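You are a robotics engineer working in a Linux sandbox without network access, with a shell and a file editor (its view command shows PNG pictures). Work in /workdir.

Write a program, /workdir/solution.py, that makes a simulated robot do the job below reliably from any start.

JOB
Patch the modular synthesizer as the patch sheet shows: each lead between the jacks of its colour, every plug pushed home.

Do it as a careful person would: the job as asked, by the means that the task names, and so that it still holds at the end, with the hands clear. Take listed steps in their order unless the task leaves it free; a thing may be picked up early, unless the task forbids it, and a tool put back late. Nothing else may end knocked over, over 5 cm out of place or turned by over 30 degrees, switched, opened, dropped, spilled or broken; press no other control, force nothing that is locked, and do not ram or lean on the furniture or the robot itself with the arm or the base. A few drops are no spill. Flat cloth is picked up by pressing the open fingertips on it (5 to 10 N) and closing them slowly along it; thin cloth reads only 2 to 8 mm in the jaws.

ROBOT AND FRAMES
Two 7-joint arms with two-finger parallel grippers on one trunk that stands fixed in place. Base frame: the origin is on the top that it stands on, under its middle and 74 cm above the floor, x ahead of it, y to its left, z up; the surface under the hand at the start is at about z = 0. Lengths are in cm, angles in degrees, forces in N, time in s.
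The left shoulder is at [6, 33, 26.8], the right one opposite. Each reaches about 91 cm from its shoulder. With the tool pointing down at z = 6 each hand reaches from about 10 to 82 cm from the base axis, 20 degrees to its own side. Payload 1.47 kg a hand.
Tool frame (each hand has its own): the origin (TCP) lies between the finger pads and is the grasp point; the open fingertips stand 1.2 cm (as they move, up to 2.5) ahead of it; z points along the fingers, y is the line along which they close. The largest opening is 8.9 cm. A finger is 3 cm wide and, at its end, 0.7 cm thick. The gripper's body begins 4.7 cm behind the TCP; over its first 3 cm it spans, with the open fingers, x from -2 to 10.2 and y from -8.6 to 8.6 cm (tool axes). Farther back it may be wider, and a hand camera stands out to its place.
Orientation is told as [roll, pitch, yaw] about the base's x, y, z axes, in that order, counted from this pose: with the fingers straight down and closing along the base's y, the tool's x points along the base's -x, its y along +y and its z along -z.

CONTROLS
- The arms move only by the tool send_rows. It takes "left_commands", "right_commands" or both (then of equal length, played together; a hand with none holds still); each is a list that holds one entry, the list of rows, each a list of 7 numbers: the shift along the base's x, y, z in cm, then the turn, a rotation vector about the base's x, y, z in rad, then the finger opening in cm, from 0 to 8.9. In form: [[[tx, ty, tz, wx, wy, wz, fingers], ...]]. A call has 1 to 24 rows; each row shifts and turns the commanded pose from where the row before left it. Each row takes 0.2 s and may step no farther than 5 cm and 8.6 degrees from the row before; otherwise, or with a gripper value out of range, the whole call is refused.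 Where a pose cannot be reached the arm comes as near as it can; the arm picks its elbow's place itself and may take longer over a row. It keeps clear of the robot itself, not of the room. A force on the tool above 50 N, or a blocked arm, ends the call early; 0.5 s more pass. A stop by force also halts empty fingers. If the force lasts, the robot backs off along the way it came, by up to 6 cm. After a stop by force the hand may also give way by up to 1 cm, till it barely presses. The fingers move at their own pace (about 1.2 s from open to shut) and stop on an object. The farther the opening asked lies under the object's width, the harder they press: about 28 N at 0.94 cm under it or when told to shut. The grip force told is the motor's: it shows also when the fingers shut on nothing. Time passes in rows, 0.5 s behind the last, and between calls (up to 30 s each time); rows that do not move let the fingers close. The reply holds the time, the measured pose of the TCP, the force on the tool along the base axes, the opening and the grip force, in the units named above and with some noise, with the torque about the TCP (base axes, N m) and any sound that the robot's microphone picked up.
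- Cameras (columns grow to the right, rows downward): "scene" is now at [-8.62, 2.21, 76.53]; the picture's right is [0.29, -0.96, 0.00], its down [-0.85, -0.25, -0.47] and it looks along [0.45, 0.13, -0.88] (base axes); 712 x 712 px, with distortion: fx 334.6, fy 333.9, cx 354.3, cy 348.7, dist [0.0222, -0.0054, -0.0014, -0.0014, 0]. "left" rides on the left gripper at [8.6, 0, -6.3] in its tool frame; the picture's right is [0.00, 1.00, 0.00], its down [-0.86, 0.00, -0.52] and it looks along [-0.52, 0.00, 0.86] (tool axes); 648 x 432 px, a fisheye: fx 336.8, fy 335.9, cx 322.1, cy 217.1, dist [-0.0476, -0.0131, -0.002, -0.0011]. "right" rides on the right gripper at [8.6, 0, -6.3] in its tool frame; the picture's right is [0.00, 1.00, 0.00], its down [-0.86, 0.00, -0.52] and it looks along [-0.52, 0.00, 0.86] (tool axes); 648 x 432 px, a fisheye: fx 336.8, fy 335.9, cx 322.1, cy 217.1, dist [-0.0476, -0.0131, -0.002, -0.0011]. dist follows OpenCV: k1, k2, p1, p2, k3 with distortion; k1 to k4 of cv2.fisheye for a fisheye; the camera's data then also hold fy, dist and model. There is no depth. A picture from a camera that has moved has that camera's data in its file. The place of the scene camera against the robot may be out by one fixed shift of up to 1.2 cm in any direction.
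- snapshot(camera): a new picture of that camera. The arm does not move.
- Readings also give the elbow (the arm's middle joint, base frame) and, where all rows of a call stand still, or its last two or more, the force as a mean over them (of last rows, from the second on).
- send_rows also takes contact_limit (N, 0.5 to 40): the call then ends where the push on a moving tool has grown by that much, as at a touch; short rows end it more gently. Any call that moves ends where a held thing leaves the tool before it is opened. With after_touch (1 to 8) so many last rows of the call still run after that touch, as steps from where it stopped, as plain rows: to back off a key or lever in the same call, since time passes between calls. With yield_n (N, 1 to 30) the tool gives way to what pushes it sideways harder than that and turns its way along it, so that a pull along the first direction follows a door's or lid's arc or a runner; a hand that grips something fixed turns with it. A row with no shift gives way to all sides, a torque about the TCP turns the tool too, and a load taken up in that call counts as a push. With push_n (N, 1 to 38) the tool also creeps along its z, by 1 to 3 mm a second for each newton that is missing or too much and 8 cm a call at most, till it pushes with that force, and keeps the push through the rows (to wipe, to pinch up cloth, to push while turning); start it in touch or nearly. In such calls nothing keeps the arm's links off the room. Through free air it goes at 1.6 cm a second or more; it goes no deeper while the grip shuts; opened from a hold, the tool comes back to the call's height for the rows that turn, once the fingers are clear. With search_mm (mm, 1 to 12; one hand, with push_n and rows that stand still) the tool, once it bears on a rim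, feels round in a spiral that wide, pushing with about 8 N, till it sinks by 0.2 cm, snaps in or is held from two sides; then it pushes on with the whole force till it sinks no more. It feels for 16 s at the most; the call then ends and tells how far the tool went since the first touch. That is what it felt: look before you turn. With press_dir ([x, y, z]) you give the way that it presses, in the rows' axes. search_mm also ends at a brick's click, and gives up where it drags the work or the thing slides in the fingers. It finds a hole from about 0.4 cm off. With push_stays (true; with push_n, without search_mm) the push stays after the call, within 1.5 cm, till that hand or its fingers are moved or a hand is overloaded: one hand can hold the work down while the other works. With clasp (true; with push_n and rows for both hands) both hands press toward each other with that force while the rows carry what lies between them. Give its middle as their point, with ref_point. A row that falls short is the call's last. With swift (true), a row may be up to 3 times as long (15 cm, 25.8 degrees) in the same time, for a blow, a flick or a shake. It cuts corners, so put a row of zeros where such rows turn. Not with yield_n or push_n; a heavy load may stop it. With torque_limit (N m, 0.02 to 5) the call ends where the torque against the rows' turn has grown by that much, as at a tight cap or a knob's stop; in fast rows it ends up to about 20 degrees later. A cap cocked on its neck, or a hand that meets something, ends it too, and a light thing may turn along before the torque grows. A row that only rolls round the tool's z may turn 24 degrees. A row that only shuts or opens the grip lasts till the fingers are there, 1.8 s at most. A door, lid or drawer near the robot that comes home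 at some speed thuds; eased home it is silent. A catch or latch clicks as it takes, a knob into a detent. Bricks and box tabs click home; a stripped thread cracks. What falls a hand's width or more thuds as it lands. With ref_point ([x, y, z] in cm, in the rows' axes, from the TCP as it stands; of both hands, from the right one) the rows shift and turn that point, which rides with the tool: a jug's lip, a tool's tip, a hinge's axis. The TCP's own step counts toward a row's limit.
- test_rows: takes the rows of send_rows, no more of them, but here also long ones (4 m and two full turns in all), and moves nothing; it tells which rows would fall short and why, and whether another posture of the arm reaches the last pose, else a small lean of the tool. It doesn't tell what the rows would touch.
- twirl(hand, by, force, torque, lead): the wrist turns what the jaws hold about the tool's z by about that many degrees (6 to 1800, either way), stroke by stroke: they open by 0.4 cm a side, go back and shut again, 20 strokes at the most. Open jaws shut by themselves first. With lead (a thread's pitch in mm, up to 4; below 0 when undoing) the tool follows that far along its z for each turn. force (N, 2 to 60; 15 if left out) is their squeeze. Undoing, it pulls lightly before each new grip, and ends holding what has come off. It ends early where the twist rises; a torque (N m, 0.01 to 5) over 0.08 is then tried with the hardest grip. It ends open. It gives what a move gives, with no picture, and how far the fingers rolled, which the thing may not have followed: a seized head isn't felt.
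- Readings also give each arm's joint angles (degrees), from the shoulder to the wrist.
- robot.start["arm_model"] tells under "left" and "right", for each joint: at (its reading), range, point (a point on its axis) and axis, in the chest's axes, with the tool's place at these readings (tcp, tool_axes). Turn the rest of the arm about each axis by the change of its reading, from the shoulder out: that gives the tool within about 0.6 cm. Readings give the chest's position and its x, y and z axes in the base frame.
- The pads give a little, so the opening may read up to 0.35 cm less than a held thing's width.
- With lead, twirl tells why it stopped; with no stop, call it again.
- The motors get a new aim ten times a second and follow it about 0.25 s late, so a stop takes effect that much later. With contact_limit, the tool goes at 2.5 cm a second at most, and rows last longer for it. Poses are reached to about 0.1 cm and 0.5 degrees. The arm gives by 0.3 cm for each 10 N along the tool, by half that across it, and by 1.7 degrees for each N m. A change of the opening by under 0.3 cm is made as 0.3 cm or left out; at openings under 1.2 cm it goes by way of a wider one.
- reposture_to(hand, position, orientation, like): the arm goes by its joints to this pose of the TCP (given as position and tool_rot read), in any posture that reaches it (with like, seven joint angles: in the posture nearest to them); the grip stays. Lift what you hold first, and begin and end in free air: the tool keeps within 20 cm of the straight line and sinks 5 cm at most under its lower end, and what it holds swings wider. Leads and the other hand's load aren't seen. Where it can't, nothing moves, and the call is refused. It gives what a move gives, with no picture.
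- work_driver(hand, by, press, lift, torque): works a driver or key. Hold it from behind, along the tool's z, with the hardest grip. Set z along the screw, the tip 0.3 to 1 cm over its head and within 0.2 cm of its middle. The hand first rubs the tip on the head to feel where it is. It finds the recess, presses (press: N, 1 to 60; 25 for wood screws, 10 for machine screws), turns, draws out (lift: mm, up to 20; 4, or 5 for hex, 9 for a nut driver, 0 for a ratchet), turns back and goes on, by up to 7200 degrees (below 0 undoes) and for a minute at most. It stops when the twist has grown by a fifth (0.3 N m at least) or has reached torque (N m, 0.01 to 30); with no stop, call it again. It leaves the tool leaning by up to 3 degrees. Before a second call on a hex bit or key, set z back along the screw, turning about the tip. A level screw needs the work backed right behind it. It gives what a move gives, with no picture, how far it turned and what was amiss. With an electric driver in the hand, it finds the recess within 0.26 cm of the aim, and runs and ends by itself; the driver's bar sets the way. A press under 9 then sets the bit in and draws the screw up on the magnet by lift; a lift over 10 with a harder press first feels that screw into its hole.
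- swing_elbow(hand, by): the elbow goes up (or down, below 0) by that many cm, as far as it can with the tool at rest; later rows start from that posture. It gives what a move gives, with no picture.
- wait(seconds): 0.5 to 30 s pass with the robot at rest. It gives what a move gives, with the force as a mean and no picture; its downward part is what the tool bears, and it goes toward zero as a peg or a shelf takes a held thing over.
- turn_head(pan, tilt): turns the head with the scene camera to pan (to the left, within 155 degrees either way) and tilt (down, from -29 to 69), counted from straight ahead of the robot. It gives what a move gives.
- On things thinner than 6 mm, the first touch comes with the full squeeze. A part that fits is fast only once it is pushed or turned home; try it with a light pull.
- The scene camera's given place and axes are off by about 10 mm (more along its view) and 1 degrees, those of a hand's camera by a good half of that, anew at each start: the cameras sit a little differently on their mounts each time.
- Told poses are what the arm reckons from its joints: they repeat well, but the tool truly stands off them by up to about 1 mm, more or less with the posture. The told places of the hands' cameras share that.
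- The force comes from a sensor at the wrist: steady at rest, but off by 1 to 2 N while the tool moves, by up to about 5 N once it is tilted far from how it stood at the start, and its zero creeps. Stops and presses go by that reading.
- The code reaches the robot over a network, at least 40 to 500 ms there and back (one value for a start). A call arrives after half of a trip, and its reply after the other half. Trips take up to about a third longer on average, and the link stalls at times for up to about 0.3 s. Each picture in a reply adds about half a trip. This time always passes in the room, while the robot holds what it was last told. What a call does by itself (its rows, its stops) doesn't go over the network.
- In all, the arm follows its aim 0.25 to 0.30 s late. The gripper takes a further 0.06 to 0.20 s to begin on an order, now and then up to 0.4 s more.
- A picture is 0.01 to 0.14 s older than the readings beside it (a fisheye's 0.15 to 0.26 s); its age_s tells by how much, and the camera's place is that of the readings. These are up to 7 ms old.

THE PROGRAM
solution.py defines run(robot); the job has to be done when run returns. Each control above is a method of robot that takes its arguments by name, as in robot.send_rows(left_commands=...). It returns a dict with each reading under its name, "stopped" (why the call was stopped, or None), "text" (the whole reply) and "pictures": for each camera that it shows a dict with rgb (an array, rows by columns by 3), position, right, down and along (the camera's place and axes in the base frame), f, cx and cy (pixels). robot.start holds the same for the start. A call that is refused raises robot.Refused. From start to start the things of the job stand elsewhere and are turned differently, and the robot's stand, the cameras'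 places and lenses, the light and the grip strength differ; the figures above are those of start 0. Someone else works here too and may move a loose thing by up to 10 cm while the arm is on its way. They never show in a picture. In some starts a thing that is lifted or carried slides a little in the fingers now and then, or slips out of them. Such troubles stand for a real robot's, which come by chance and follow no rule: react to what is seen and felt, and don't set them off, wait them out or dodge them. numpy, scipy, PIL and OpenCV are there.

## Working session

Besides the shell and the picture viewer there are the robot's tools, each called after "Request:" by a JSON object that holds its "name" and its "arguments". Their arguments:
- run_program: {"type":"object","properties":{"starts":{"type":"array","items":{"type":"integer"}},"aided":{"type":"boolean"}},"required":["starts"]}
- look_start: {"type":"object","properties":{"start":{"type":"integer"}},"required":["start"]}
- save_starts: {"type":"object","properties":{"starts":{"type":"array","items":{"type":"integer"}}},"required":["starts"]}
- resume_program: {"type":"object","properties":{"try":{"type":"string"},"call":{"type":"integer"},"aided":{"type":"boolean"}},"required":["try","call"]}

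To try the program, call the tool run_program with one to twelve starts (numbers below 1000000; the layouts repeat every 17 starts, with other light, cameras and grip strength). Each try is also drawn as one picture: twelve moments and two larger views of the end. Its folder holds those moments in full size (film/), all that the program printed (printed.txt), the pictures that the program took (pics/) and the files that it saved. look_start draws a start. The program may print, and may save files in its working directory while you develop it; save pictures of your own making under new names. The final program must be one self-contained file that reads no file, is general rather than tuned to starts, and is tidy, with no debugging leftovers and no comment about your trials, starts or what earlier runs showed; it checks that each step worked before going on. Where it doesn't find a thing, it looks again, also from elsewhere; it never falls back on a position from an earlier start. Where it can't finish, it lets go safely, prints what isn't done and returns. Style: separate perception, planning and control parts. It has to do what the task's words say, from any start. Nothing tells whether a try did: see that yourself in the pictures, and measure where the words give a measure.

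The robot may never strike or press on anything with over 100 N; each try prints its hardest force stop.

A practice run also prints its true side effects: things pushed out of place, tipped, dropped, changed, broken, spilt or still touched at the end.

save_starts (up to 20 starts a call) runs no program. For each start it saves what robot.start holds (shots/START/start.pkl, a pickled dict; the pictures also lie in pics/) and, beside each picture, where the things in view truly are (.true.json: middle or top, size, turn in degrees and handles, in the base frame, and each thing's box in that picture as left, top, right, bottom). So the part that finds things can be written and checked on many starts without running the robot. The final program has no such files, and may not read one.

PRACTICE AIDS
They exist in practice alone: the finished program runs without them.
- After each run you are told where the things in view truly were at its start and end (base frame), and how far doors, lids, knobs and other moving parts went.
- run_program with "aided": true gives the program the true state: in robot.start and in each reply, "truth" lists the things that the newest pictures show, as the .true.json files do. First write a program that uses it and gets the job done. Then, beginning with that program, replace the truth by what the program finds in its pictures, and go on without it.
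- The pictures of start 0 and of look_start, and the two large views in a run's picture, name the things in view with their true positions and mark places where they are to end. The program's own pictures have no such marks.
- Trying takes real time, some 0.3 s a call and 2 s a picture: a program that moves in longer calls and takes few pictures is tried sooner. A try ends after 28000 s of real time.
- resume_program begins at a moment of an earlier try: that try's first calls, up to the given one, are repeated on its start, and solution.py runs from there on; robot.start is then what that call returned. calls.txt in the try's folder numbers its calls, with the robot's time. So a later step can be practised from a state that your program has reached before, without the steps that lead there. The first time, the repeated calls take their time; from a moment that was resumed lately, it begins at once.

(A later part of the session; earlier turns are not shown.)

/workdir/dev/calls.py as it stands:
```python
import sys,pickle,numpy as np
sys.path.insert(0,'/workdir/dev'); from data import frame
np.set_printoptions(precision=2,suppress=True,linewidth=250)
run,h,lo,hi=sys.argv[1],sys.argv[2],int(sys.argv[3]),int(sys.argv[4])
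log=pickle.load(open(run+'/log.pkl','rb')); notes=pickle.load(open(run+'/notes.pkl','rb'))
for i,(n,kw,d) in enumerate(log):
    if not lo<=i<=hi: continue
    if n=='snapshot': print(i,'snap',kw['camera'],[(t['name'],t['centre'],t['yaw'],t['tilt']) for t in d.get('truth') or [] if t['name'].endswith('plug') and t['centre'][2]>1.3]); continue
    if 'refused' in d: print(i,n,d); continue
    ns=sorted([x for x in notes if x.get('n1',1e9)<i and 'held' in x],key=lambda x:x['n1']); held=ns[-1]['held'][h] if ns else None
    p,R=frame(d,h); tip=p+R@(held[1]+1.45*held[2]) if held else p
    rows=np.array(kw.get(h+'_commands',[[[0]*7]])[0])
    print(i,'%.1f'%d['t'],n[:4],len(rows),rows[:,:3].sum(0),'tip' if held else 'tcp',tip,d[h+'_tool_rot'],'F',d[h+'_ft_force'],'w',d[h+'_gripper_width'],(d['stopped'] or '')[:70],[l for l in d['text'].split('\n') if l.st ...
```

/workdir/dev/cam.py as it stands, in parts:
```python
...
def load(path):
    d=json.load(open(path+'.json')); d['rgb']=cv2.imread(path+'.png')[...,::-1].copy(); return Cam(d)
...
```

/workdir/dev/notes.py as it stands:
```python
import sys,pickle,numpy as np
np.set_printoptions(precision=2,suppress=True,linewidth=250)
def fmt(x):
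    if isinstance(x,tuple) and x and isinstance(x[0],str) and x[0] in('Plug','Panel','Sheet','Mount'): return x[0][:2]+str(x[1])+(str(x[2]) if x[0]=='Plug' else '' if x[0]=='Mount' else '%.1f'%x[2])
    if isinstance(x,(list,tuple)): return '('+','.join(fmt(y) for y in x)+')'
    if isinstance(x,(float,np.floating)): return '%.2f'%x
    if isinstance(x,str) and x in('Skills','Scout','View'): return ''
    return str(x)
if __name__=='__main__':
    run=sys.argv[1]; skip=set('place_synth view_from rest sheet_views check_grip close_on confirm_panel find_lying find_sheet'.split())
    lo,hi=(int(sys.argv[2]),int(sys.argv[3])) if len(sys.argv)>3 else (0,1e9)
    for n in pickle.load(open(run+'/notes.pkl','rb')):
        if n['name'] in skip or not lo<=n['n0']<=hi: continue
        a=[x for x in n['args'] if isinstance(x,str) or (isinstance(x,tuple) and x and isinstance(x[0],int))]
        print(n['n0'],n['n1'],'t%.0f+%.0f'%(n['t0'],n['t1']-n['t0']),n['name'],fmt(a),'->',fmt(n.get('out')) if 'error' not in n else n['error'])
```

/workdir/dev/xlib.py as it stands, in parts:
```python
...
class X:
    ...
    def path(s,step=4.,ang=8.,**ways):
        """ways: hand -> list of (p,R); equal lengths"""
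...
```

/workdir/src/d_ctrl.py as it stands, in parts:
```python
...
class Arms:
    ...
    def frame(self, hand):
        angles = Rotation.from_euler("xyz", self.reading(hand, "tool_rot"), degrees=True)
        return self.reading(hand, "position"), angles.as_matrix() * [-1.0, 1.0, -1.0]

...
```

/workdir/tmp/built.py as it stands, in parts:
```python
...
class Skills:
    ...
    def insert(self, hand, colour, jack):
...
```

```bash
cd /workdir; python dev/notes.py runs/015_start2; cat runs/015_start2/printed.txt | tail -20; python - <<'E'
import pickle,numpy as np
np.set_printoptions(precision=1,suppress=True,linewidth=200)
log=pickle.load(open('runs/015_start2/log.pkl','rb'))
for i,(n,kw,d) in enumerate(log):
    print(i,n,{k:(v if 'commands' not in k else (len(v[0]),np.array(v[0]).sum(0))) for k,v in kw.items()}, d.get('right_position'),d.get('right_tool_rot'),d.get('right_joint angles'),d.get('stopped'))
print(log[-1][2]['text'])
print(log[0][2]['arm_model']['right']['range'])
E
```

```text
0 8 t0+18 survey () -> Mishap('the right hand did not get where it should')
0 4 t0+7 find_synth () -> None
4 7 t7+5 read_sheet () -> {'red': [(0, 0), (2, 1)], 'yellow': [(0, 1), (3, 0)], 'green': [(2, 0), (4, 0)], 'blue': [(3, 1), (5, 0)], 'purple': [(4, 1), (5, 1)]}
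7 8 t12+6 calibrate (,right) -> Mishap('the right hand did not get where it should')
    self.patch = self.scout.survey()
                 ~~~~~~~~~~~~~~~~~^^
  File "solution.py", line 1610, in g
    try: out = f(*a, **k); note['out'] = _plain(out); return out
               ~^^^^^^^^^
  File "solution.py", line 1272, in survey
    self.calibrate("right")
    ~~~~~~~~~~~~~~^^^^^^^^^
  File "solution.py", line 1610, in g
    try: out = f(*a, **k); note['out'] = _plain(out); return out
               ~^^^^^^^^^
  File "solution.py", line 1253, in calibrate
    if arms.go(**{hand: viewing(arms.mounts[hand], target, *angles)})]
       ~~~~~~~^^^^^^^^^^^^^^^^^^^^^^^^^^^^^^^^^^^^^^^^^^^^^^^^^^^^^^^
  File "solution.py", line 1127, in go
    self.follow(found[0])
    ~~~~~~~~~~~^^^^^^^^^^
  File "solution.py", line 1116, in follow
    raise Mishap(f"the {hand} hand did not get where it should")
<run_path>.Mishap: the right hand did not get where it should
0 start {} [54.94, -33.02, 30.74] [0.0, -0.1, 0.0] [103.8, -32.9, -83.5, 99.7, -32.9, 85.3, -155.4] None
1 reposture_to {'hand': 'left', 'position': [22.0, 72.0, 40.0], 'orientation': [0.0, 0.0, -45.0], 'like': [-67.68786792546733, -9.567530560680144, 0.0, 98.9845489224984, 0.006640017339630377, 90.55665071102662, 67.3116796254637]} [54.94, -33.02, 30.73] [0.0, -0.1, 0.0] [103.8, -33.0, -83.5, 99.7, -32.9, 85.3, -155.4] None
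2 send_rows {'right_commands': (14, array([-24.9,  31. ,   7.3,   0. ,   0.3,   0. , 124.2]))} [29.99, -2.01, 38.05] [0.0, 14.9, -0.1] [109.5, -14.8, -54.9, 99.5, 0.3, 97.4, -123.5] None
3 wait {'seconds': 0.5} [29.99, -2.01, 38.05] [0.1, 14.9, -0.1] [109.5, -14.8, -54.9, 99.5, 0.3, 97.4, -123.5] None
4 snapshot {'camera': 'right'} None None None None
5 reposture_to {'hand': 'right', 'position': [28.0, 8.650576801299081, 36.0], 'orientation': [0.0, -30.0, 10.0], 'like': [73.81817936924507, -13.62223628260096, 0.0, 116.73565572311139, -29.486031243804725, 65.70908541463974, -106.50011729318628]} [27.99, 8.65, 36.04] [-0.1, -29.9, 10.2] [72.0, -13.6, 1.6, 116.7, -28.9, 65.6, -107.1] None
6 wait {'seconds': 0.5} [28.0, 8.64, 36.04] [0.0, -29.9, 10.1] [72.0, -13.7, 1.5, 116.7, -28.9, 65.6, -107.1] None
7 snapshot {'camera': 'right'} None None None None
8 send_rows {'right_commands': (10, array([ -4.3,  16.1, -16.7,  -0.1,   0.9,  -0.2,  88.7]))} [24.24, 22.63, 21.48] [-0.2, 13.2, 1.2] [65.2, 27.7, 2.6, 81.6, 11.1, 76.5, -116.7] None
t: 17.5
left_position: [21.91, 72.02, 39.98]
left_tool_rot: [0.1, -0.2, -45.0]
left_ft_force: [-0.4, -0.4, -0.2]
left_moment: [0.06, -0.06, 0.01]
left_gripper_width: 8.87
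left_gripper_force: 0.1
left_joint angles: [-66.3, -9.5, -1.5, 98.9, 0.0, 90.5, 67.3]
left_elbow: [6.0, 33.41, 56.61]
right_position: [24.24, 22.63, 21.48]
right_tool_rot: [-0.2, 13.2, 1.2]
right_ft_force: [0.0, 0.0, 0.0]
right_moment: [0.01, -0.01, 0.0]
right_gripper_width: 8.87
right_gripper_force: 0.1
right_joint angles: [65.2, 27.7, 2.6, 81.6, 11.1, 76.5, -116.7]
right_elbow: [13.4, -16.31, 50.31]
right hand out of reach, approached as far as the arm can: row 8 (row 8: the arm would meet the other arm; short by 2.1 cm and 4.0 degrees)
right joints allow a turn about the tool's z of: [0.0, -40.0]
chest position: [-0.01, -0.0, 26.81]
chest axes: [[1.0, 0.0, 0.0], [0.0, 1.0, 0.0], [0.0, 0.0, 1.0]]
head pan, tilt: [31.1, 64.8]
[[-175.0, 175.0], [-116.0, 118.0], [-175.0, 175.0], [-3.0, 181.0], [-175.0, 175.0], [-95.0, 178.0], [-175.0, 175.0]]
```

```bash
cd /workdir; python dev/notes.py runs/015_start7 | cut -c1-220 | head -120
```

```text
0 24 t0+46 survey () -> {'red': [(0, 0), (2, 1)], 'yellow': [(0, 1), (3, 0)], 'green': [(2, 0), (4, 0)], 'blue': [(3, 1), (5, 0)], 'purple': [(4, 1), (5, 1)]}
0 4 t0+4 find_synth () -> None
4 7 t4+5 read_sheet () -> {'red': [(0, 0), (2, 1)], 'yellow': [(0, 1), (3, 0)], 'green': [(2, 0), (4, 0)], 'blue': [(3, 1), (5, 0)], 'purple': [(4, 1), (5, 1)]}
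7 15 t8+16 calibrate (,right) -> None
15 15 t24+0 fitted_to () -> (Pa[22.83 26.92  5.18]1.6,None)
15 15 t24+0 fit_panel () -> (Pa[22.83 26.92  5.18]1.6,None)
15 15 t24+0 modules_agree () -> True
15 15 t24+0 fitted_to () -> (Pa[22.89 27.05  5.23]1.8,Mo[ 8.38  0.08 -6.52])
15 15 t24+0 fit_panel () -> (Pa[22.89 27.05  5.23]1.8,Mo[ 8.38  0.08 -6.52])
15 15 t24+0 modules_agree () -> True
15 15 t24+0 search_pose () -> [32.33 -3.   19.38  0.   35.  ]
16 24 t34+13 calibrate (,left) -> None
24 24 t46+0 fitted_to () -> (Pa[23.24 27.22  5.22]1.4,None)
24 24 t46+0 fit_panel () -> (Pa[23.24 27.22  5.22]1.4,None)
24 24 t46+0 modules_agree () -> True
24 24 t46+0 fitted_to () -> (Pa[22.82 27.02  5.21]1.4,Mo[ 8.69 -0.23 -6.23])
24 24 t46+0 fit_panel () -> (Pa[22.82 27.02  5.21]1.4,Mo[ 8.69 -0.23 -6.23])
24 24 t46+0 modules_agree () -> True
24 35 t46+20 pick (,purple) -> None
24 27 t46+6 find_lead (,purple) -> (Pl[ 19.51 -12.56   1.05][-1. -0. -0.],Pl[ 19.51 -16.52   1.05][-1.    0.01 -0.  ])
24 24 t46+0 search_pose () -> [32.07 -3.03 19.36  0.   35.  ]
35 35 t66+0 barrel_ends (,purple) -> (0.08,-0.04)
35 44 t66+18 take_other_end (,right,purple) -> None
35 37 t66+8 hang (,right) -> None
39 39 t77+0 find_hanging (,purple) -> Pl[27.14 -5.6  14.59][ 0.02 -0.02 -1.  ]
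41 41 t79+0 triangulate (purple) -> Pl[28.65 -4.38 15.55][ 0.02 -0.03 -1.  ]
41 41 t79+0 find_hanging (,purple) -> Pl[28.21 -6.22 14.68][-0.01 -0.22 -0.97]
44 44 t84+0 barrel_ends (,purple) -> (0.06,-0.06)
44 69 t84+36 insert (,right,purple,(5,1)) -> None
46 46 t87+0 barrel_ends (,purple) -> (-0.02,-0.10)
46 46 t87+0 fitted_to () -> (Pa[22.91 27.09  5.23]1.7,None)
46 46 t87+0 fit_panel () -> (Pa[22.91 27.09  5.23]1.7,None)
46 46 t87+0 modules_agree () -> True
46 61 t87+21 enter (,right) -> None
61 67 t108+6 push_home (,right,purple) -> None
61 67 t108+6 push (,right) -> True
69 80 t120+15 insert (,left,purple,(4,1)) -> None
71 71 t122+0 barrel_ends (,purple) -> (-0.02,-0.18)
71 71 t122+0 fitted_to () -> (Pa[22.92 27.    5.2 ]1.4,None)
71 71 t122+0 fit_panel () -> (Pa[22.92 27.    5.2 ]1.4,None)
71 71 t122+0 modules_agree () -> True
71 74 t122+6 enter (,left) -> None
74 78 t128+4 push_home (,left,purple) -> None
74 78 t128+4 push (,left) -> True
80 91 t135+18 pick (,blue) -> None
80 83 t135+5 find_lead (,blue) -> (Pl[19.47 -4.53  1.05][-1.   -0.01 -0.  ],Pl[19.48 -8.51  1.05][-1. -0. -0.])
80 80 t135+0 search_pose () -> [32.14 -3.05 19.35  0.   35.  ]
91 91 t152+0 barrel_ends (,blue) -> (0.06,0.02)
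91 100 t152+17 take_other_end (,right,blue) -> None
91 93 t152+8 hang (,right) -> None
95 95 t163+0 find_hanging (,blue) -> Pl[27.06 -5.41 15.11][-0.01 -0.04 -1.  ]
97 97 t165+0 triangulate (blue) -> Pl[28.57 -4.22 16.04][ 0.07  0.01 -1.  ]
97 97 t165+0 find_hanging (,blue) -> Pl[28.23 -5.59 15.47][ 0.   -0.28 -0.96]
100 100 t170+0 barrel_ends (,blue) -> (-0.02,-0.12)
100 113 t170+20 insert (,right,blue,(5,0)) -> None
102 102 t173+0 barrel_ends (,blue) -> (0.04,-0.12)
102 102 t173+0 fitted_to () -> (Pa[22.91 27.06  5.27]1.7,None)
102 102 t173+0 fit_panel () -> (Pa[22.91 27.06  5.27]1.7,None)
102 102 t173+0 modules_agree () -> True
102 105 t173+6 enter (,right) -> None
105 111 t179+6 push_home (,right,blue) -> None
105 111 t179+6 push (,right) -> True
113 130 t190+21 insert (,left,blue,(3,1)) -> None
115 115 t192+0 barrel_ends (,blue) -> (-0.02,-0.18)
115 115 t192+0 fitted_to () -> (Pa[22.85 26.97  5.2 ]1.4,None)
115 115 t192+0 fit_panel () -> (Pa[22.85 26.97  5.2 ]1.4,None)
115 115 t192+0 modules_agree () -> True
115 121 t192+9 enter (,left) -> None
121 128 t201+7 push_home (,left,blue) -> None
121 128 t201+7 push (,left) -> True
130 141 t211+17 pick (,yellow) -> None
130 133 t211+5 find_lead (,yellow) -> (Pl[18.76 54.35  1.05][-1.   -0.02  0.  ],Pl[18.88 50.34  1.05][-1.   -0.03 -0.  ])
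130 130 t211+0 search_pose () -> [30.86 57.37 19.44  0.   35.  ]
141 141 t228+0 barrel_ends (,yellow) -> (0.04,-0.04)
141 150 t228+18 take_other_end (,left,yellow) -> None
141 143 t228+9 hang (,left) -> None
145 145 t240+0 find_hanging (,yellow) -> Pl[28.84 -3.68 15.81][ 0.05  0.01 -1.  ]
147 147 t242+0 triangulate (yellow) -> Pl[28.84 -3.54 15.69][ 0.07 -0.07 -1.  ]
147 147 t242+0 find_hanging (,yellow) -> Pl[29.19 -3.99 15.93][ 0.14 -0.14 -0.98]
150 150 t247+0 barrel_ends (,yellow) -> (0.32,0.14)
150 193 t247+55 insert (,right,yellow,(3,0)) -> Mishap('the pin did not find its jack')
153 153 t253+0 barrel_ends (,yellow) -> (0.00,-0.20)
153 153 t253+0 fitted_to () -> (Pa[22.88 27.09  5.23]1.7,None)
153 153 t253+0 fit_panel () -> (Pa[22.88 27.09  5.23]1.7,None)
153 153 t253+0 modules_agree () -> True
153 193 t253+48 enter (,right) -> Mishap('the pin did not find its jack')
195 237 t306+49 insert (,right,yellow,(3,0)) -> Mishap('the pin did not find its jack')
197 197 t307+0 barrel_ends (,yellow) -> (0.04,-0.18)
197 197 t307+0 fitted_to () -> (Pa[22.88 27.05  5.24]1.7,None)
197 197 t307+0 fit_panel () -> (Pa[22.88 27.05  5.24]1.7,None)
197 197 t307+0 modules_agree () -> True
197 237 t307+48 enter (,right) -> Mishap('the pin did not find its jack')
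239 281 t358+49 insert (,right,yellow,(3,0)) -> Mishap('the pin did not find its jack')
241 241 t359+0 barrel_ends (,yellow) -> (0.00,-0.20)
241 241 t359+0 fitted_to () -> (Pa[22.91 27.06  5.23]1.7,None)
241 241 t359+0 fit_panel () -> (Pa[22.91 27.06  5.23]1.7,None)
241 241 t359+0 modules_agree () -> True
241 281 t359+48 enter (,right) -> Mishap('the pin did not find its jack')
283 325 t411+50 insert (,right,yellow,(3,0)) -> Mishap('the pin did not find its jack')
285 285 t412+0 barrel_ends (,yellow) -> (0.00,-0.20)
285 285 t412+0 fitted_to () -> (Pa[22.87 27.04  5.23]1.7,None)
285 285 t412+0 fit_panel () -> (Pa[22.87 27.04  5.23]1.7,None)
285 285 t412+0 modules_agree () -> True
285 325 t412+48 enter (,right) -> Mishap('the pin did not find its jack')
327 369 t465+50 insert (,right,yellow,(3,0)) -> Mishap('the pin did not find its jack')
329 329 t466+0 barrel_ends (,yellow) -> (0.00,-0.20)
329 329 t466+0 fitted_to () -> (Pa[22.9  27.07  5.23]1.7,None)
329 329 t466+0 fit_panel () -> (Pa[22.9  27.07  5.23]1.7,None)
329 329 t466+0 modules_agree () -> True
329 369 t466+49 enter (,right) -> Mishap('the pin did not find its jack')
371 413 t518+49 insert (,right,yellow,(3,0)) -> Mishap('the pin did not find its jack')
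373 373 t519+0 barrel_ends (,yellow) -> (0.04,-0.20)
373 373 t519+0 fitted_to () -> (Pa[22.89 27.07  5.23]1.7,None)
373 373 t519+0 fit_panel () -> (Pa[22.89 27.07  5.23]1.7,None)
373 373 t519+0 modules_agree () -> True
373 413 t519+48 enter (,right) -> Mishap('the pin did not find its jack')
415 457 t571+49 insert (,right,yellow,(3,0)) -> Mishap('the pin did not find its jack')
417 417 t572+0 barrel_ends (,yellow) -> (0.00,-0.24)
417 417 t572+0 fitted_to () -> (Pa[22.89 27.06  5.24]1.7,None)
417 417 t572+0 fit_panel () -> (Pa[22.89 27.06  5.24]1.7,None)
```

```bash
cd /workdir; python dev/calls.py runs/015_start7 right 143 193 | cut -c1-260
```

```text
143 237.2 send 1 [0 0 0] tcp [ 33.93 -27.92  32.04] [0.0, -15.0, 135.4] F [0.3, -0.4, -1.0] w 2.21  
144 239.6 send 8 [-6.43 13.55 -6.89] tcp [ 27.47 -14.4   25.14] [-0.2, -31.8, 110.1] F [0.8, -0.3, -0.8] w 3.19  
145 snap right [('yellow plug', [32.5, -5.8, 43.5], 71.0, 32), ('yellow plug', [28.7, -3.4, 16.8], -138.0, 3), ('blue plug', [25.3, 13.2, 6.4], 75.0, 0), ('blue plug', [21.0, 24.2, 6.4], -174.0, 0), ('purple plug', [21.3, 13.1, 6.4], 78.0, 0), ('purple plug', 
146 242.2 send 8 [ 8.28  6.35 -0.86] tcp [35.78 -8.04 24.31] [0.0, -32.4, 110.0] F [0.9, -0.4, -0.9] w 3.19  
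147 snap right [('yellow plug', [32.5, -5.8, 43.5], 71.0, 32), ('yellow plug', [28.7, -3.4, 16.8], -138.0, 3), ('blue plug', [25.3, 13.2, 6.4], 75.0, 0), ('blue plug', [21.0, 24.2, 6.4], -174.0, 0), ('purple plug', [21.3, 13.1, 6.4], 78.0, 0), ('purple plug', 
148 245.2 send 9 [-6.55  3.42 -5.03] tcp [29.19 -4.53 19.23] [0.2, -26.8, 110.1] F [0.6, -0.2, -0.7] w 3.19  
149 246.6 send 1 [0. 0. 0.] tcp [29.2  -4.55 19.23] [0.2, -26.8, 110.0] F [0.6, -0.3, -0.8] w 1.12  
150 snap right [('yellow plug', [32.5, -5.8, 43.5], 71.0, 32), ('yellow plug', [28.6, -2.7, 16.8], -143.0, 3), ('blue plug', [25.3, 13.2, 6.4], 75.0, 0), ('blue plug', [21.0, 24.2, 6.4], -174.0, 0), ('purple plug', [21.3, 13.1, 6.4], 78.0, 0), ('purple plug', 
151 248.2 swin 1 [0 0 0] tip [28.85 -3.7  14.28] [0.2, -26.8, 110.0] F [0.6, -0.4, -0.7] w 1.12  
152 253.3 send 17 [-2.93 28.47 -2.55] tip [24.97 24.19 11.84] [-0.2, -32.0, 164.8] F [0.5, -0.1, -0.7] w 1.12  
153 snap right [('yellow plug', [24.9, 41.1, 17.8], 121.0, 2), ('yellow plug', [24.2, 24.4, 14.5], -89.0, 5), ('blue plug', [25.3, 13.2, 6.4], 75.0, 0), ('blue plug', [21.0, 24.2, 6.4], -174.0, 0), ('purple plug', [21.3, 13.1, 6.4], 78.0, 0), ('purple plug', [
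154 255.9 send 6 [-0.    0.18 -6.29] tip [24.92 24.4   5.9 ] [-0.2, -32.0, 164.8] F [0.4, 0.0, -0.4] w 1.12  
155 256.9 send 2 [ 0.05 -0.03 -0.38] tip [24.97 24.33  5.47] [-0.2, -32.0, 164.8] F [0.2, 0.1, -0.7] w 1.12  
156 258.4 send 7 [ 0.   0.  -1.1] tip [25.04 24.45  5.44] [-0.2, -32.0, 164.8] F [0.5, -0.1, 0.0] w 1.12 stopped in row 5 (right hand): the force on the tool changed by as muc 
157 259.4 send 2 [0.  0.  0.5] tip [24.97 24.39  5.86] [-0.2, -32.0, 164.8] F [0.4, -0.1, -0.8] w 1.12  
158 260.4 send 2 [ 0.19 -0.07 -0.34] tip [25.22 24.27  5.51] [-0.2, -32.0, 164.8] F [0.4, -0.3, -0.8] w 1.12  
159 261.9 send 7 [ 0.   0.  -1.1] tip [25.23 24.35  5.42] [-0.2, -32.0, 164.8] F [0.3, -0.5, 0.2] w 1.12 stopped in row 5 (right hand): the force on the tool changed by as muc 
160 262.9 send 2 [0.  0.  0.5] tip [25.23 24.29  5.9 ] [-0.2, -32.0, 164.8] F [0.4, -0.1, -0.6] w 1.12  
161 263.9 send 2 [-0.46  0.14 -0.38] tip [24.69 24.43  5.51] [-0.2, -32.0, 164.8] F [0.6, 0.1, -0.8] w 1.12  
162 265.4 send 7 [ 0.   0.  -1.1] tip [24.74 24.44  5.42] [-0.2, -32.0, 164.8] F [0.7, -0.6, 0.0] w 1.12 stopped in row 4 (right hand): the force on the tool changed by as muc 
163 266.4 send 2 [0.  0.  0.5] tip [24.72 24.44  5.87] [-0.2, -32.0, 164.8] F [0.3, -0.1, -0.7] w 1.12  
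164 267.4 send 2 [ 0.39  0.07 -0.35] tip [25.08 24.48  5.53] [-0.2, -32.0, 164.8] F [0.5, 0.0, -0.8] w 1.12  
165 268.9 send 7 [ 0.   0.  -1.1] tip [25.14 24.52  5.41] [-0.1, -32.0, 164.8] F [0.5, -0.9, 0.3] w 1.12 stopped in row 5 (right hand): the force on the tool changed by as muc 
166 269.9 send 2 [0.  0.  0.5] tip [25.15 24.51  5.92] [-0.2, -32.0, 164.8] F [0.6, -0.4, -0.9] w 1.12  
167 270.9 send 2 [-0.13 -0.33 -0.4 ] tip [25.01 24.17  5.49] [-0.2, -32.0, 164.8] F [0.7, 0.0, -0.7] w 1.12  
168 272.3 send 7 [ 0.   0.  -1.1] tip [25.03 24.19  5.41] [-0.2, -32.0, 164.8] F [0.3, -0.5, -0.1] w 1.12 stopped in row 4 (right hand): the force on the tool changed by as muc 
169 273.3 send 2 [0.  0.  0.5] tip [25.01 24.15  5.85] [-0.2, -32.0, 164.8] F [0.6, 0.0, -0.6] w 1.12  
170 274.3 send 2 [-0.1   0.41 -0.33] tip [24.88 24.58  5.54] [-0.2, -32.0, 164.8] F [0.4, 0.0, -0.4] w 1.12  
171 276.0 send 7 [ 0.   0.  -1.1] tip [24.87 24.57  5.42] [-0.1, -32.2, 164.9] F [0.5, -0.5, 0.4] w 1.12 stopped in row 5 (right hand): the force on the tool changed by as muc 
172 277.0 send 2 [0.  0.  0.5] tip [24.87 24.56  5.85] [-0.2, -32.2, 164.9] F [0.6, -0.5, -0.6] w 1.12  
173 278.0 send 2 [-0.05 -0.33 -0.32] tip [24.8  24.28  5.61] [-0.2, -32.2, 164.9] F [0.7, -0.1, -1.0] w 1.12  
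174 279.5 send 7 [ 0.   0.  -1.1] tip [24.85 24.31  5.42] [-0.1, -32.2, 164.9] F [0.6, -0.5, 0.4] w 1.12 stopped in row 5 (right hand): the force on the tool changed by as muc 
175 280.5 send 2 [0.  0.  0.5] tip [24.84 24.31  5.86] [-0.2, -32.2, 164.9] F [0.8, -0.2, -0.6] w 1.12  
176 281.5 send 2 [ 0.51 -0.04 -0.33] tip [25.31 24.25  5.54] [-0.2, -32.2, 164.9] F [0.3, -0.2, -0.8] w 1.12  
177 283.0 send 7 [ 0.   0.  -1.1] tip [25.29 24.26  5.4 ] [-0.1, -32.2, 164.9] F [0.3, -0.6, 0.3] w 1.12 stopped in row 4 (right hand): the force on the tool changed by as muc 
178 284.0 send 2 [0.  0.  0.5] tip [25.27 24.22  5.87] [-0.2, -32.2, 164.9] F [0.7, -0.1, -0.7] w 1.12  
179 285.0 send 2 [-0.69  0.26 -0.34] tip [24.64 24.51  5.57] [-0.2, -32.2, 164.9] F [0.8, -0.1, -0.7] w 1.12  
180 286.5 send 7 [ 0.   0.  -1.1] tip [24.67 24.51  5.41] [-0.1, -32.2, 164.9] F [0.2, -0.4, 0.7] w 1.12 stopped in row 4 (right hand): the force on the tool changed by as muc 
181 287.5 send 2 [0.  0.  0.5] tip [24.64 24.46  5.87] [-0.1, -32.2, 164.9] F [0.3, 0.1, -1.0] w 1.12  
182 288.5 send 2 [ 0.66 -0.   -0.34] tip [25.3  24.49  5.55] [-0.1, -32.2, 164.9] F [0.5, -0.1, -1.0] w 1.12  
183 290.0 send 7 [ 0.   0.  -1.1] tip [25.32 24.49  5.41] [-0.1, -32.2, 164.9] F [0.5, -0.6, 0.3] w 1.12 stopped in row 4 (right hand): the force on the tool changed by as muc 
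184 291.0 send 2 [0.  0.  0.5] tip [25.32 24.48  5.86] [-0.2, -32.2, 164.9] F [0.7, 0.0, -0.7] w 1.12  
185 292.1 send 2 [-0.11 -0.35 -0.33] tip [25.17 24.12  5.6 ] [-0.2, -32.2, 164.9] F [0.5, -0.4, -0.9] w 1.12  
186 293.5 send 7 [ 0.   0.  -1.1] tip [25.21 24.15  5.41] [-0.1, -32.2, 164.9] F [0.3, -0.8, 0.0] w 1.12 stopped in row 4 (right hand): the force on the tool changed by as muc 
187 294.5 send 2 [0.  0.  0.5] tip [25.21 24.12  5.85] [-0.2, -32.2, 164.9] F [0.6, -0.2, -0.9] w 1.12  
188 295.5 send 2 [-0.49  0.5  -0.32] tip [24.76 24.65  5.58] [-0.2, -32.2, 164.9] F [0.5, -0.3, -0.6] w 1.12  
189 297.2 send 7 [ 0.   0.  -1.1] tip [24.74 24.66  5.43] [-0.1, -32.2, 164.9] F [0.3, -1.1, 0.5] w 1.12 stopped in row 5 (right hand): the force on the tool changed by as muc 
190 298.2 send 2 [0.  0.  0.5] tip [24.75 24.63  5.85] [-0.2, -32.2, 164.9] F [0.4, -0.3, -0.7] w 1.12  
191 299.2 send 2 [-0.12 -0.34 -0.32] tip [24.54 24.33  5.57] [-0.2, -32.2, 164.9] F [0.8, 0.2, -0.5] w 1.12  
192 300.7 send 7 [ 0.   0.  -1.1] tip [24.59 24.33  5.41] [-0.1, -32.2, 164.9] F [0.4, -0.4, 0.3] w 1.12 stopped in row 5 (right hand): the force on the tool changed by as muc 
193 301.7 send 2 [0.  0.  0.5] tip [24.54 24.28  5.86] [-0.1, -32.2, 164.9] F [0.2, -0.1, -0.8] w 1.12  
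```

```bash
cd /workdir; python dev/calls.py runs/015_start7 right 37 68 | cut -c1-260; ls runs/015_start7/pics | grep png | sed -n 10,50p | tr '\n' ' '
```

```text
37 73.7 send 6 [1.15 2.51 0.  ] tip [33.66 -6.23 41.18] [0.1, 0.3, 160.4] F [0.1, -0.6, -0.2] w 1.12  
38 77.0 send 1 [0 0 0] tip [33.61 -6.24 41.24] [0.1, 0.3, 160.4] F [0.1, -0.4, -0.2] w 1.12  
39 snap left [('purple plug', [32.4, -5.8, 43.4], 71.0, 31), ('purple plug', [28.6, -4.4, 16.7], -134.0, 2)]
40 79.4 send 1 [0 0 0] tip [33.61 -6.24 41.22] [0.1, 0.3, 159.9] F [0.1, -0.4, -0.1] w 1.12  
41 snap left [('purple plug', [32.4, -5.8, 43.4], 71.0, 31), ('purple plug', [28.6, -4.4, 16.7], -134.0, 2)]
42 82.4 send 1 [0 0 0] tip [33.61 -6.24 41.22] [0.1, 0.3, 159.9] F [0.1, -0.4, -0.1] w 1.12  
43 83.8 send 1 [0 0 0] tip [33.62 -6.24 41.22] [0.1, 0.3, 159.9] F [0.1, -0.4, -0.2] w 1.12  
44 snap left [('purple plug', [32.4, -5.8, 43.4], 71.0, 31), ('purple plug', [28.6, -4.4, 16.7], -134.0, 1)]
45 87.3 send 13 [ -9.84  18.55 -29.44] tip [21.24 13.21 12.09] [-0.5, -30.3, 165.4] F [0.0, -0.2, -0.7] w 1.12  
46 snap right [('purple plug', [21.2, 13.2, 14.6], 76.0, 1), ('purple plug', [21.1, 30.1, 17.6], -159.0, 2)]
47 90.0 send 6 [ 0.1  -0.06 -6.19] tip [21.29 13.03  5.91] [-0.5, -30.3, 165.4] F [0.4, 0.2, -0.5] w 1.12  
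48 91.0 send 2 [ 0.05  0.12 -0.38] tip [21.33 13.18  5.61] [-0.5, -30.3, 165.4] F [0.6, -0.1, -0.4] w 1.12  
49 92.8 send 7 [ 0.   0.  -1.1] tip [21.34 13.24  5.07] [-0.4, -30.3, 165.4] F [0.3, -0.8, -0.3] w 1.12 stopped in row 6 (right hand): the force on the tool changed by as muc 
50 93.8 send 2 [0.  0.  0.5] tip [21.37 13.25  5.61] [-0.5, -30.3, 165.4] F [0.4, -0.1, -0.1] w 1.12  
51 94.9 send 2 [ 0.16 -0.15 -0.08] tip [21.54 13.12  5.47] [-0.5, -30.3, 165.4] F [0.3, -0.2, -0.3] w 1.12  
52 96.6 send 7 [ 0.   0.  -1.1] tip [21.47 13.15  5.08] [-0.5, -30.6, 165.5] F [0.2, -0.3, -0.4] w 1.12 stopped in row 6 (right hand): the force on the tool changed by as muc 
53 97.6 send 2 [0.  0.  0.5] tip [21.49 13.05  5.63] [-0.1, -30.3, 165.3] F [0.3, -0.1, -0.2] w 1.12  
54 98.6 send 2 [-0.35  0.14 -0.1 ] tip [21.12 13.16  5.48] [0.0, -30.3, 165.2] F [0.4, -0.2, -0.5] w 1.12  
55 100.2 send 7 [ 0.   0.  -1.1] tip [21.16 13.19  5.18] [0.0, -30.3, 165.2] F [0.1, -0.5, 0.5] w 1.12 stopped in row 5 (right hand): the force on the tool changed by as muc 
56 101.2 send 2 [0.  0.  0.5] tip [21.16 13.17  5.7 ] [0.0, -30.3, 165.3] F [0.2, 0.0, -0.4] w 1.12  
57 102.3 send 2 [ 0.32  0.12 -0.17] tip [21.45 13.3   5.49] [0.0, -30.3, 165.2] F [0.3, -0.2, -0.2] w 1.12  
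58 104.0 send 7 [ 0.   0.  -1.1] tip [21.46 13.27  5.11] [0.0, -30.3, 165.2] F [0.2, -1.2, 0.2] w 1.12 stopped in row 5 (right hand): the force on the tool changed by as muc 
59 105.0 send 2 [0.  0.  0.5] tip [21.42 13.29  5.67] [-0.1, -30.3, 165.3] F [0.4, -0.1, -0.1] w 1.12  
60 106.0 send 2 [-0.03 -0.34 -0.14] tip [21.4  12.98  5.51] [0.0, -30.3, 165.3] F [0.5, 0.2, -0.2] w 1.12  
61 108.2 send 7 [ 0.   0.  -1.1] tip [21.47 13.1   4.72] [-0.5, -30.7, 165.4] F [0.2, 0.7, 0.7] w 1.12 stopped in row 7 (right hand): the force on the tool changed by as muc 
62 109.2 send 2 [ 0.    0.   -0.45] tip [21.47 13.11  4.5 ] [-0.5, -30.5, 165.3] F [0.4, 2.1, 2.5] w 1.12  
63 110.2 send 2 [ 0.01  0.04 -0.45] tip [21.47 13.12  4.39] [-0.2, -30.8, 165.3] F [-0.2, -2.0, 10.8] w 1.12  
64 111.2 send 2 [-0.01 -0.07 -0.27] tip [21.47 13.14  4.34] [-0.4, -31.0, 165.4] F [-1.1, -2.1, 14.8] w 1.12  
65 112.2 send 2 [-0.03 -0.07 -0.27] tip [21.45 13.16  4.28] [-0.6, -31.2, 165.5] F [-1.5, -1.8, 18.5] w 1.12  
66 113.3 send 2 [-0.04 -0.06 -0.27] tip [21.41 13.1   3.6 ] [-0.6, -30.8, 165.5] F [-0.1, 1.5, 8.8] w 1.12  ['heard: snap']
67 114.3 send 2 [0.   0.   0.32] tip [21.4  13.08  3.56] [-0.7, -30.4, 165.3] F [1.7, 4.4, 2.0] w 1.12  
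68 115.9 send 1 [0. 0. 0.] tip [21.4  13.08  3.56] [-0.7, -30.4, 165.2] F [0.3, -0.1, -0.4] w 2.21  
022_left.png 025_left.png 027_left.png 030_left.png 034_right.png 037_right.png 044_right.png 050_left.png 052_left.png 056_left.png 058_right.png 089_left.png 103_right.png 106_right.png 113_right.png 118_left.png 120_left.png 123_left.png 126_right.png 140_left.png 161_left.png 163_left.png 170_left.png 174_right.png 177_right.png 180_right.png 183_right.png 231_right.png 278_right.png 324_right.png 371_right.png 417_right.png 463_right.png 508_right.png 554_right.png 599_right.png 645_right.png 690_right.png 
```

```bash
cd /workdir; cat > dev/grips.py <<'E'
"""truth plug pose in the tool frame at each snapshot vs the program's estimate"""
import sys,pickle,numpy as np
sys.path.insert(0,'/workdir/dev'); from data import frame
np.set_printoptions(precision=2,suppress=True,linewidth=250,sign=' ')
for run in sys.argv[1:]:
    log=pickle.load(open(run+'/log.pkl','rb')); notes=pickle.load(open(run+'/notes.pkl','rb')); now=log[0][2]; print(run); last={}
    for i,(n,kw,d) in enumerate(log):
        if 'left_position' in d: now=d
        if n!='snapshot': continue
        for h in('left','right'):
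            if not 0.2<now[h+'_gripper_width']<1.5: continue
            p,R=frame(now,h); T=[t for t in d.get('truth') or [] if t['name'].endswith('plug') and np.linalg.norm(np.array(t['centre'])-p)<6]
            if not T: continue
            t=min(T,key=lambda t:np.linalg.norm(np.array(t['centre'])-p)); c=(np.array(t['centre'])-p)@R
            ns=sorted([x for x in notes if x.get('n1',1e9)<=i and 'held' in x],key=lambda x:x['n1']); held=ns[-1]['held'][h] if ns else None
            s=''
            if held:
                e=c-(held[1]-1.15*held[2]); w=held[2]; s='along %.2f toe %.2f y %.2f slant %.0f'%(e@w,e@[w[2],0,-w[0]],e[1],np.degrees(np.arctan2(w[0],w[2])))
            key=(t['name'],tuple(np.round(c/0.25)))
            print(i,kw['camera'][0],h,t['name'][:-5],c,s,'| yaw',t['yaw'],'tilt',t['tilt'],'tool',now[h+'_tool_rot'],now[h+'_gripper_width'])
E
python dev/grips.py runs/015_start9 | head -90
```

```text
runs/015_start9
35 r right purple [-0.59  0.06  3.04] along 0.01 toe -0.02 y 0.06 slant 30 | yaw -99.0 tilt 90 tool [0.2, 60.2, -8.0] 1.12
39 l right purple [-0.69 -0.04  3.05] along -0.01 toe -0.12 y -0.04 slant 30 | yaw 71.0 tilt 30 tool [0.1, 0.0, 160.0] 1.12
41 l right purple [-0.68 -0.04  3.05] along -0.00 toe -0.11 y -0.04 slant 30 | yaw 71.0 tilt 30 tool [0.1, 0.0, 160.1] 1.12
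44 l left purple [-0.03  0.01  2.77] along 0.03 toe -0.06 y 0.01 slant 32 | yaw -135.0 tilt 1 tool [-0.2, -33.9, -124.9] 1.08
44 l right purple [-0.69 -0.03  3.05] along -0.01 toe -0.11 y -0.03 slant 30 | yaw 71.0 tilt 30 tool [0.1, 0.0, 160.1] 1.12
46 r left purple [ 0.05  0.05  2.8 ] along 0.10 toe -0.00 y 0.05 slant 32 | yaw -159.0 tilt 3 tool [-0.1, -31.9, -149.9] 1.08
46 r right purple [-0.75 -0.    3.09] along 0.04 toe -0.19 y -0.00 slant 30 | yaw 76.0 tilt 0 tool [-0.1, -30.0, 164.9] 1.12
59 l left purple [ 0.05  0.02  2.76] along 0.07 toe 0.02 y 0.02 slant 32 | yaw -174.0 tilt 3 tool [-0.2, -31.8, -164.9] 1.08
86 r right blue [-0.59  0.06  3.11] along 0.09 toe -0.04 y 0.06 slant 30 | yaw -98.0 tilt 90 tool [-1.0, 60.1, -7.4] 1.12
90 l right blue [-0.71  0.02  2.99] along -0.04 toe -0.09 y 0.02 slant 30 | yaw 70.0 tilt 30 tool [0.0, -0.3, 160.3] 1.12
92 l right blue [-0.7   0.02  2.99] along -0.04 toe -0.07 y 0.02 slant 30 | yaw 70.0 tilt 30 tool [0.0, -0.3, 160.3] 1.12
95 l left blue [-0.02 -0.01  2.75] along -0.01 toe 0.02 y -0.01 slant 32 | yaw -135.0 tilt 1 tool [0.2, -35.4, -125.3] 1.12
95 l right blue [-0.71  0.02  2.99] along -0.04 toe -0.09 y 0.02 slant 30 | yaw 70.0 tilt 30 tool [0.0, -0.3, 160.3] 1.12
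97 r left blue [-0.02 -0.01  2.82] along 0.07 toe -0.02 y -0.01 slant 32 | yaw -160.0 tilt 4 tool [0.0, -31.7, -149.9] 1.12
97 r right blue [-0.7  -0.03  3.03] along 0.05 toe -0.10 y -0.03 slant 30 | yaw 75.0 tilt 1 tool [0.2, -29.8, 164.8] 1.12
110 l left blue [-0.05 -0.02  2.74] along 0.00 toe -0.00 y -0.02 slant 32 | yaw -175.0 tilt 4 tool [-0.1, -31.8, -165.0] 1.12
131 l left yellow [-0.64  0.01  3.09] along 0.00 toe -0.04 y 0.01 slant 30 | yaw -90.0 tilt 90 tool [-0.2, 60.1, 0.4] 1.12
135 r left yellow [-0.68  0.02  3.04] along -0.00 toe -0.06 y 0.02 slant 30 | yaw 71.0 tilt 30 tool [0.4, -0.1, 160.2] 1.12
137 r left yellow [-0.69  0.03  3.04] along -0.01 toe -0.07 y 0.03 slant 30 | yaw 71.0 tilt 30 tool [0.4, -0.1, 160.2] 1.12
140 r left yellow [-0.68  0.02  3.04] along -0.00 toe -0.06 y 0.02 slant 30 | yaw 71.0 tilt 30 tool [0.4, -0.1, 160.2] 1.12
140 r right yellow [-0.14  0.04  2.85] along 0.05 toe -0.10 y 0.04 slant 32 | yaw -137.0 tilt 0 tool [0.0, -30.4, 109.8] 1.12
143 r left yellow [-0.67  0.07  3.01] along -0.02 toe -0.03 y 0.07 slant 30 | yaw 120.0 tilt 1 tool [0.3, -29.8, -150.3] 1.12
143 r right yellow [-0.13 -0.02  2.86] along -0.02 toe -0.09 y -0.02 slant 32 | yaw -83.0 tilt 2 tool [0.0, -31.9, 164.5] 1.12
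156 l left yellow [-0.67  0.01  3.06] along 0.04 toe -0.06 y 0.01 slant 30 | yaw 106.0 tilt 1 tool [-0.3, -30.1, -164.8] 1.12
177 l left red [-0.63 -0.01  3.01] along -0.04 toe 0.01 y -0.01 slant 30 | yaw -90.0 tilt 90 tool [0.7, 60.2, 0.9] 1.12
181 r left red [-0.6  -0.01  3.09] along 0.08 toe -0.01 y -0.01 slant 30 | yaw 71.0 tilt 30 tool [0.1, -0.1, 160.0] 1.12
183 r left red [-0.71  0.03  3.09] along 0.03 toe -0.10 y 0.03 slant 30 | yaw 71.0 tilt 30 tool [0.1, -0.1, 160.0] 1.12
186 r left red [-0.6  -0.01  3.09] along 0.08 toe -0.01 y -0.01 slant 30 | yaw 71.0 tilt 30 tool [0.1, -0.1, 160.0] 1.12
186 r right red [ 0.21  0.    1.85] along -0.58 toe 0.63 y 0.00 slant 32 | yaw -66.0 tilt 2 tool [0.0, -26.4, 125.0] 1.12
188 r left red [-0.63  0.02  3.03] along 0.01 toe 0.00 y 0.02 slant 30 | yaw 120.0 tilt 1 tool [0.0, -29.7, -150.5] 1.12
188 r right red [ 0.17  0.01  1.93] along -0.13 toe 0.56 y 0.01 slant 32 | yaw -26.0 tilt 3 tool [0.0, -31.8, 164.8] 1.12
228 l left red [-0.68  0.03  3.01] along -0.00 toe -0.03 y 0.03 slant 30 | yaw 106.0 tilt 1 tool [0.0, -30.0, -164.8] 1.12
249 r right green [-0.56  0.1   3.07] along 0.06 toe 0.02 y 0.10 slant 30 | yaw -97.0 tilt 90 tool [-0.4, 60.4, -6.4] 1.12
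253 l right green [-0.71 -0.    3.08] along 0.05 toe -0.13 y -0.00 slant 30 | yaw 70.0 tilt 30 tool [-0.2, -0.1, 159.9] 1.12
257 l right green [-0.69 -0.06  3.07] along 0.06 toe -0.10 y -0.06 slant 30 | yaw 95.0 tilt 30 tool [0.2, -0.2, -175.0] 1.12
261 l right green [-0.62 -0.03  2.98] along 0.01 toe 0.01 y -0.03 slant 30 | yaw 119.0 tilt 30 tool [0.0, 0.0, -150.1] 1.12
265 l right green [-0.68  0.02  2.98] along -0.02 toe -0.05 y 0.02 slant 30 | yaw 70.0 tilt 30 tool [0.1, 0.0, 160.4] 1.12
269 l right green [-0.68 -0.04  3.06] along 0.05 toe -0.09 y -0.04 slant 30 | yaw 95.0 tilt 30 tool [0.0, 0.1, -175.2] 1.12
273 l right green [-0.62 -0.04  3.06] along 0.08 toe -0.03 y -0.04 slant 30 | yaw 120.0 tilt 30 tool [-0.3, 0.1, -150.1] 1.12
275 l right green [-0.62 -0.05  3.06] along 0.08 toe -0.03 y -0.05 slant 30 | yaw 120.0 tilt 30 tool [-0.3, 0.1, -150.1] 1.12
278 l left green [-0.05 -0.01  3.01] along 0.16 toe -0.15 y -0.01 slant 32 | yaw -8.0 tilt 3 tool [0.1, -32.2, -125.3] 1.08
278 l right green [-0.62 -0.05  3.06] along 0.08 toe -0.04 y -0.05 slant 30 | yaw 120.0 tilt 30 tool [-0.3, 0.1, -150.1] 1.12
280 r left green [-0.12 -0.03  3.02] along 0.11 toe -0.21 y -0.03 slant 32 | yaw -32.0 tilt 3 tool [-0.1, -31.8, -149.8] 1.08
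280 r right green [-0.7  -0.03  3.  ] along 0.05 toe -0.07 y -0.03 slant 30 | yaw 75.0 tilt 1 tool [0.1, -29.8, 165.2] 1.12
290 r left green [-0.11 -0.03  3.  ] along 0.10 toe -0.19 y -0.03 slant 32 | yaw -61.0 tilt 35 tool [0.2, 0.0, -174.8] 1.08
292 r left green [-0.12 -0.03  3.  ] along 0.10 toe -0.20 y -0.03 slant 32 | yaw -61.0 tilt 35 tool [0.2, 0.0, -174.8] 1.08
301 r left green [-0.07 -0.07  3.01] along 0.13 toe -0.17 y -0.07 slant 32 | yaw -86.0 tilt 35 tool [0.3, 0.0, 160.3] 1.08
303 r left green [-0.18 -0.01  3.01] along 0.07 toe -0.25 y -0.01 slant 32 | yaw -86.0 tilt 35 tool [0.3, 0.0, 160.3] 1.08
308 r left green [-0.1  -0.04  3.07] along 0.17 toe -0.22 y -0.04 slant 32 | yaw -87.0 tilt 35 tool [-0.4, 0.1, 159.8] 1.08
310 r left green [-0.1  -0.03  3.07] along 0.17 toe -0.22 y -0.03 slant 32 | yaw -87.0 tilt 35 tool [-0.4, 0.1, 159.8] 1.08
314 r left green [-0.09 -0.05  3.08] along 0.18 toe -0.21 y -0.05 slant 32 | yaw -37.0 tilt 35 tool [0.2, 0.1, -150.2] 1.08
316 r left green [-0.1  -0.04  3.08] along 0.17 toe -0.23 y -0.04 slant 32 | yaw -37.0 tilt 35 tool [0.2, 0.1, -150.2] 1.08
```

```bash
cd /workdir; python dev/notes.py runs/015_start9 | grep -v "fitted_to\|fit_panel\|modules_agree\|search_pose\|push " | cut -c1-200 | sed -n 1,140p | awk '$1>=200'
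```

```text
215 224 t406+11 push_home (,right,red) -> None
226 238 t424+18 insert (,left,red,(0,0)) -> None
228 228 t426+0 barrel_ends (,red) -> (0.02,-0.02)
228 231 t426+7 enter (,left) -> None
231 236 t433+6 push_home (,left,red) -> None
238 249 t442+19 pick (,green) -> None
238 241 t442+6 find_lead (,green) -> (Pl[24.49 -1.37  1.05][-0.99  0.13 -0.  ],Pl[25.06  2.58  1.05][-0.99  0.14 -0.  ])
249 249 t461+0 barrel_ends (,green) -> (0.06,-0.04)
249 253 t461+12 take_other_end (,right,green) -> Mishap('the free green plug does not show hanging still')
249 251 t461+8 hang (,right) -> None
253 253 t473+0 find_hanging (,green) -> None
254 257 t475+3 take_other_end (,right,green) -> Mishap('the free green plug does not show hanging still')
254 255 t475+2 hang (,right) -> None
257 257 t478+0 find_hanging (,green) -> None
258 261 t481+3 take_other_end (,right,green) -> Mishap('the free green plug does not show hanging still')
258 259 t481+2 hang (,right) -> None
261 261 t484+0 find_hanging (,green) -> None
262 265 t486+4 take_other_end (,right,green) -> Mishap('the free green plug does not show hanging still')
262 263 t486+3 hang (,right) -> None
265 265 t490+0 find_hanging (,green) -> None
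266 269 t493+3 take_other_end (,right,green) -> Mishap('the free green plug does not show hanging still')
266 267 t493+2 hang (,right) -> None
269 269 t496+0 find_hanging (,green) -> None
270 278 t498+11 take_other_end (,right,green) -> None
270 271 t498+2 hang (,right) -> None
273 273 t501+0 find_hanging (,green) -> Pl[28.02 -9.88 14.19][-0.03 -0.02 -1.  ]
275 275 t504+0 triangulate (green) -> Pl[29.49 -8.59 15.31][ 0.   -0.01 -1.  ]
275 275 t504+0 find_hanging (,green) -> Pl[ 29.11 -10.15  14.66][-0.08 -0.38 -0.92]
278 278 t510+0 barrel_ends (,green) -> (-0.02,-0.20)
278 280 t510+4 insert (,right,green,(4,0)) -> PanelLost('the jacks do not show where they were')
280 280 t514+0 barrel_ends (,green) -> (0.06,-0.12)
281 285 t516+10 let_go (,right) -> None
285 286 t526+3 find_synth () -> Mishap('the synthesizer was not found')
287 293 t531+13 take_other_end (,left,green) -> Mishap('the right hand did not get where it should')
287 288 t531+2 hang (,left) -> None
290 290 t539+0 find_hanging (,green) -> Pl[29.17 -7.86 17.03][-0.06 -0.22 -0.97]
292 292 t541+0 triangulate (green) -> Pl[29.25 -8.19 17.05][ 0.04 -0.52 -0.85]
292 292 t541+0 find_hanging (,green) -> Pl[28.14 -7.32 16.38][-0.03 -0.47 -0.88]
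294 296 t546+2 take_other_end (,left,green) -> Mishap('the left hand did not get where it should')
294 296 t546+2 hang (,left) -> Mishap('the left hand did not get where it should')
297 304 t550+11 take_other_end (,left,green) -> Mishap('the right hand did not get where it should')
297 299 t550+3 hang (,left) -> None
301 301 t556+0 find_hanging (,green) -> Pl[32.42 -3.42 17.  ][-0.38 -0.14 -0.91]
303 303 t558+0 triangulate (green) -> Pl[31.84 -2.56 16.35][-0.24 -0.55 -0.8 ]
303 303 t558+0 find_hanging (,green) -> Pl[33.56 -4.13 17.42][-0.18 -0.65 -0.74]
305 310 t563+6 take_other_end (,left,green) -> Mishap('the free green plug does not show hanging still')
305 306 t563+2 hang (,left) -> None
308 308 t567+0 find_hanging (,green) -> Pl[33.01 -3.11 17.02][-0.31 -0.18 -0.93]
310 310 t569+0 triangulate (green) -> None
310 310 t569+0 find_hanging (,green) -> None
311 317 t572+12 take_other_end (,left,green) -> Mishap('the right hand did not get where it should')
311 312 t572+3 hang (,left) -> None
314 314 t578+0 find_hanging (,green) -> Pl[34.31 -5.04 16.57][ 0.14  0.11 -0.98]
316 316 t580+0 triangulate (green) -> Pl[34.86 -6.39 17.17][ 0.43 -0.57 -0.7 ]
316 316 t580+0 find_hanging (,green) -> Pl[34.63 -6.27 16.91][ 0.22 -0.44 -0.87]
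```

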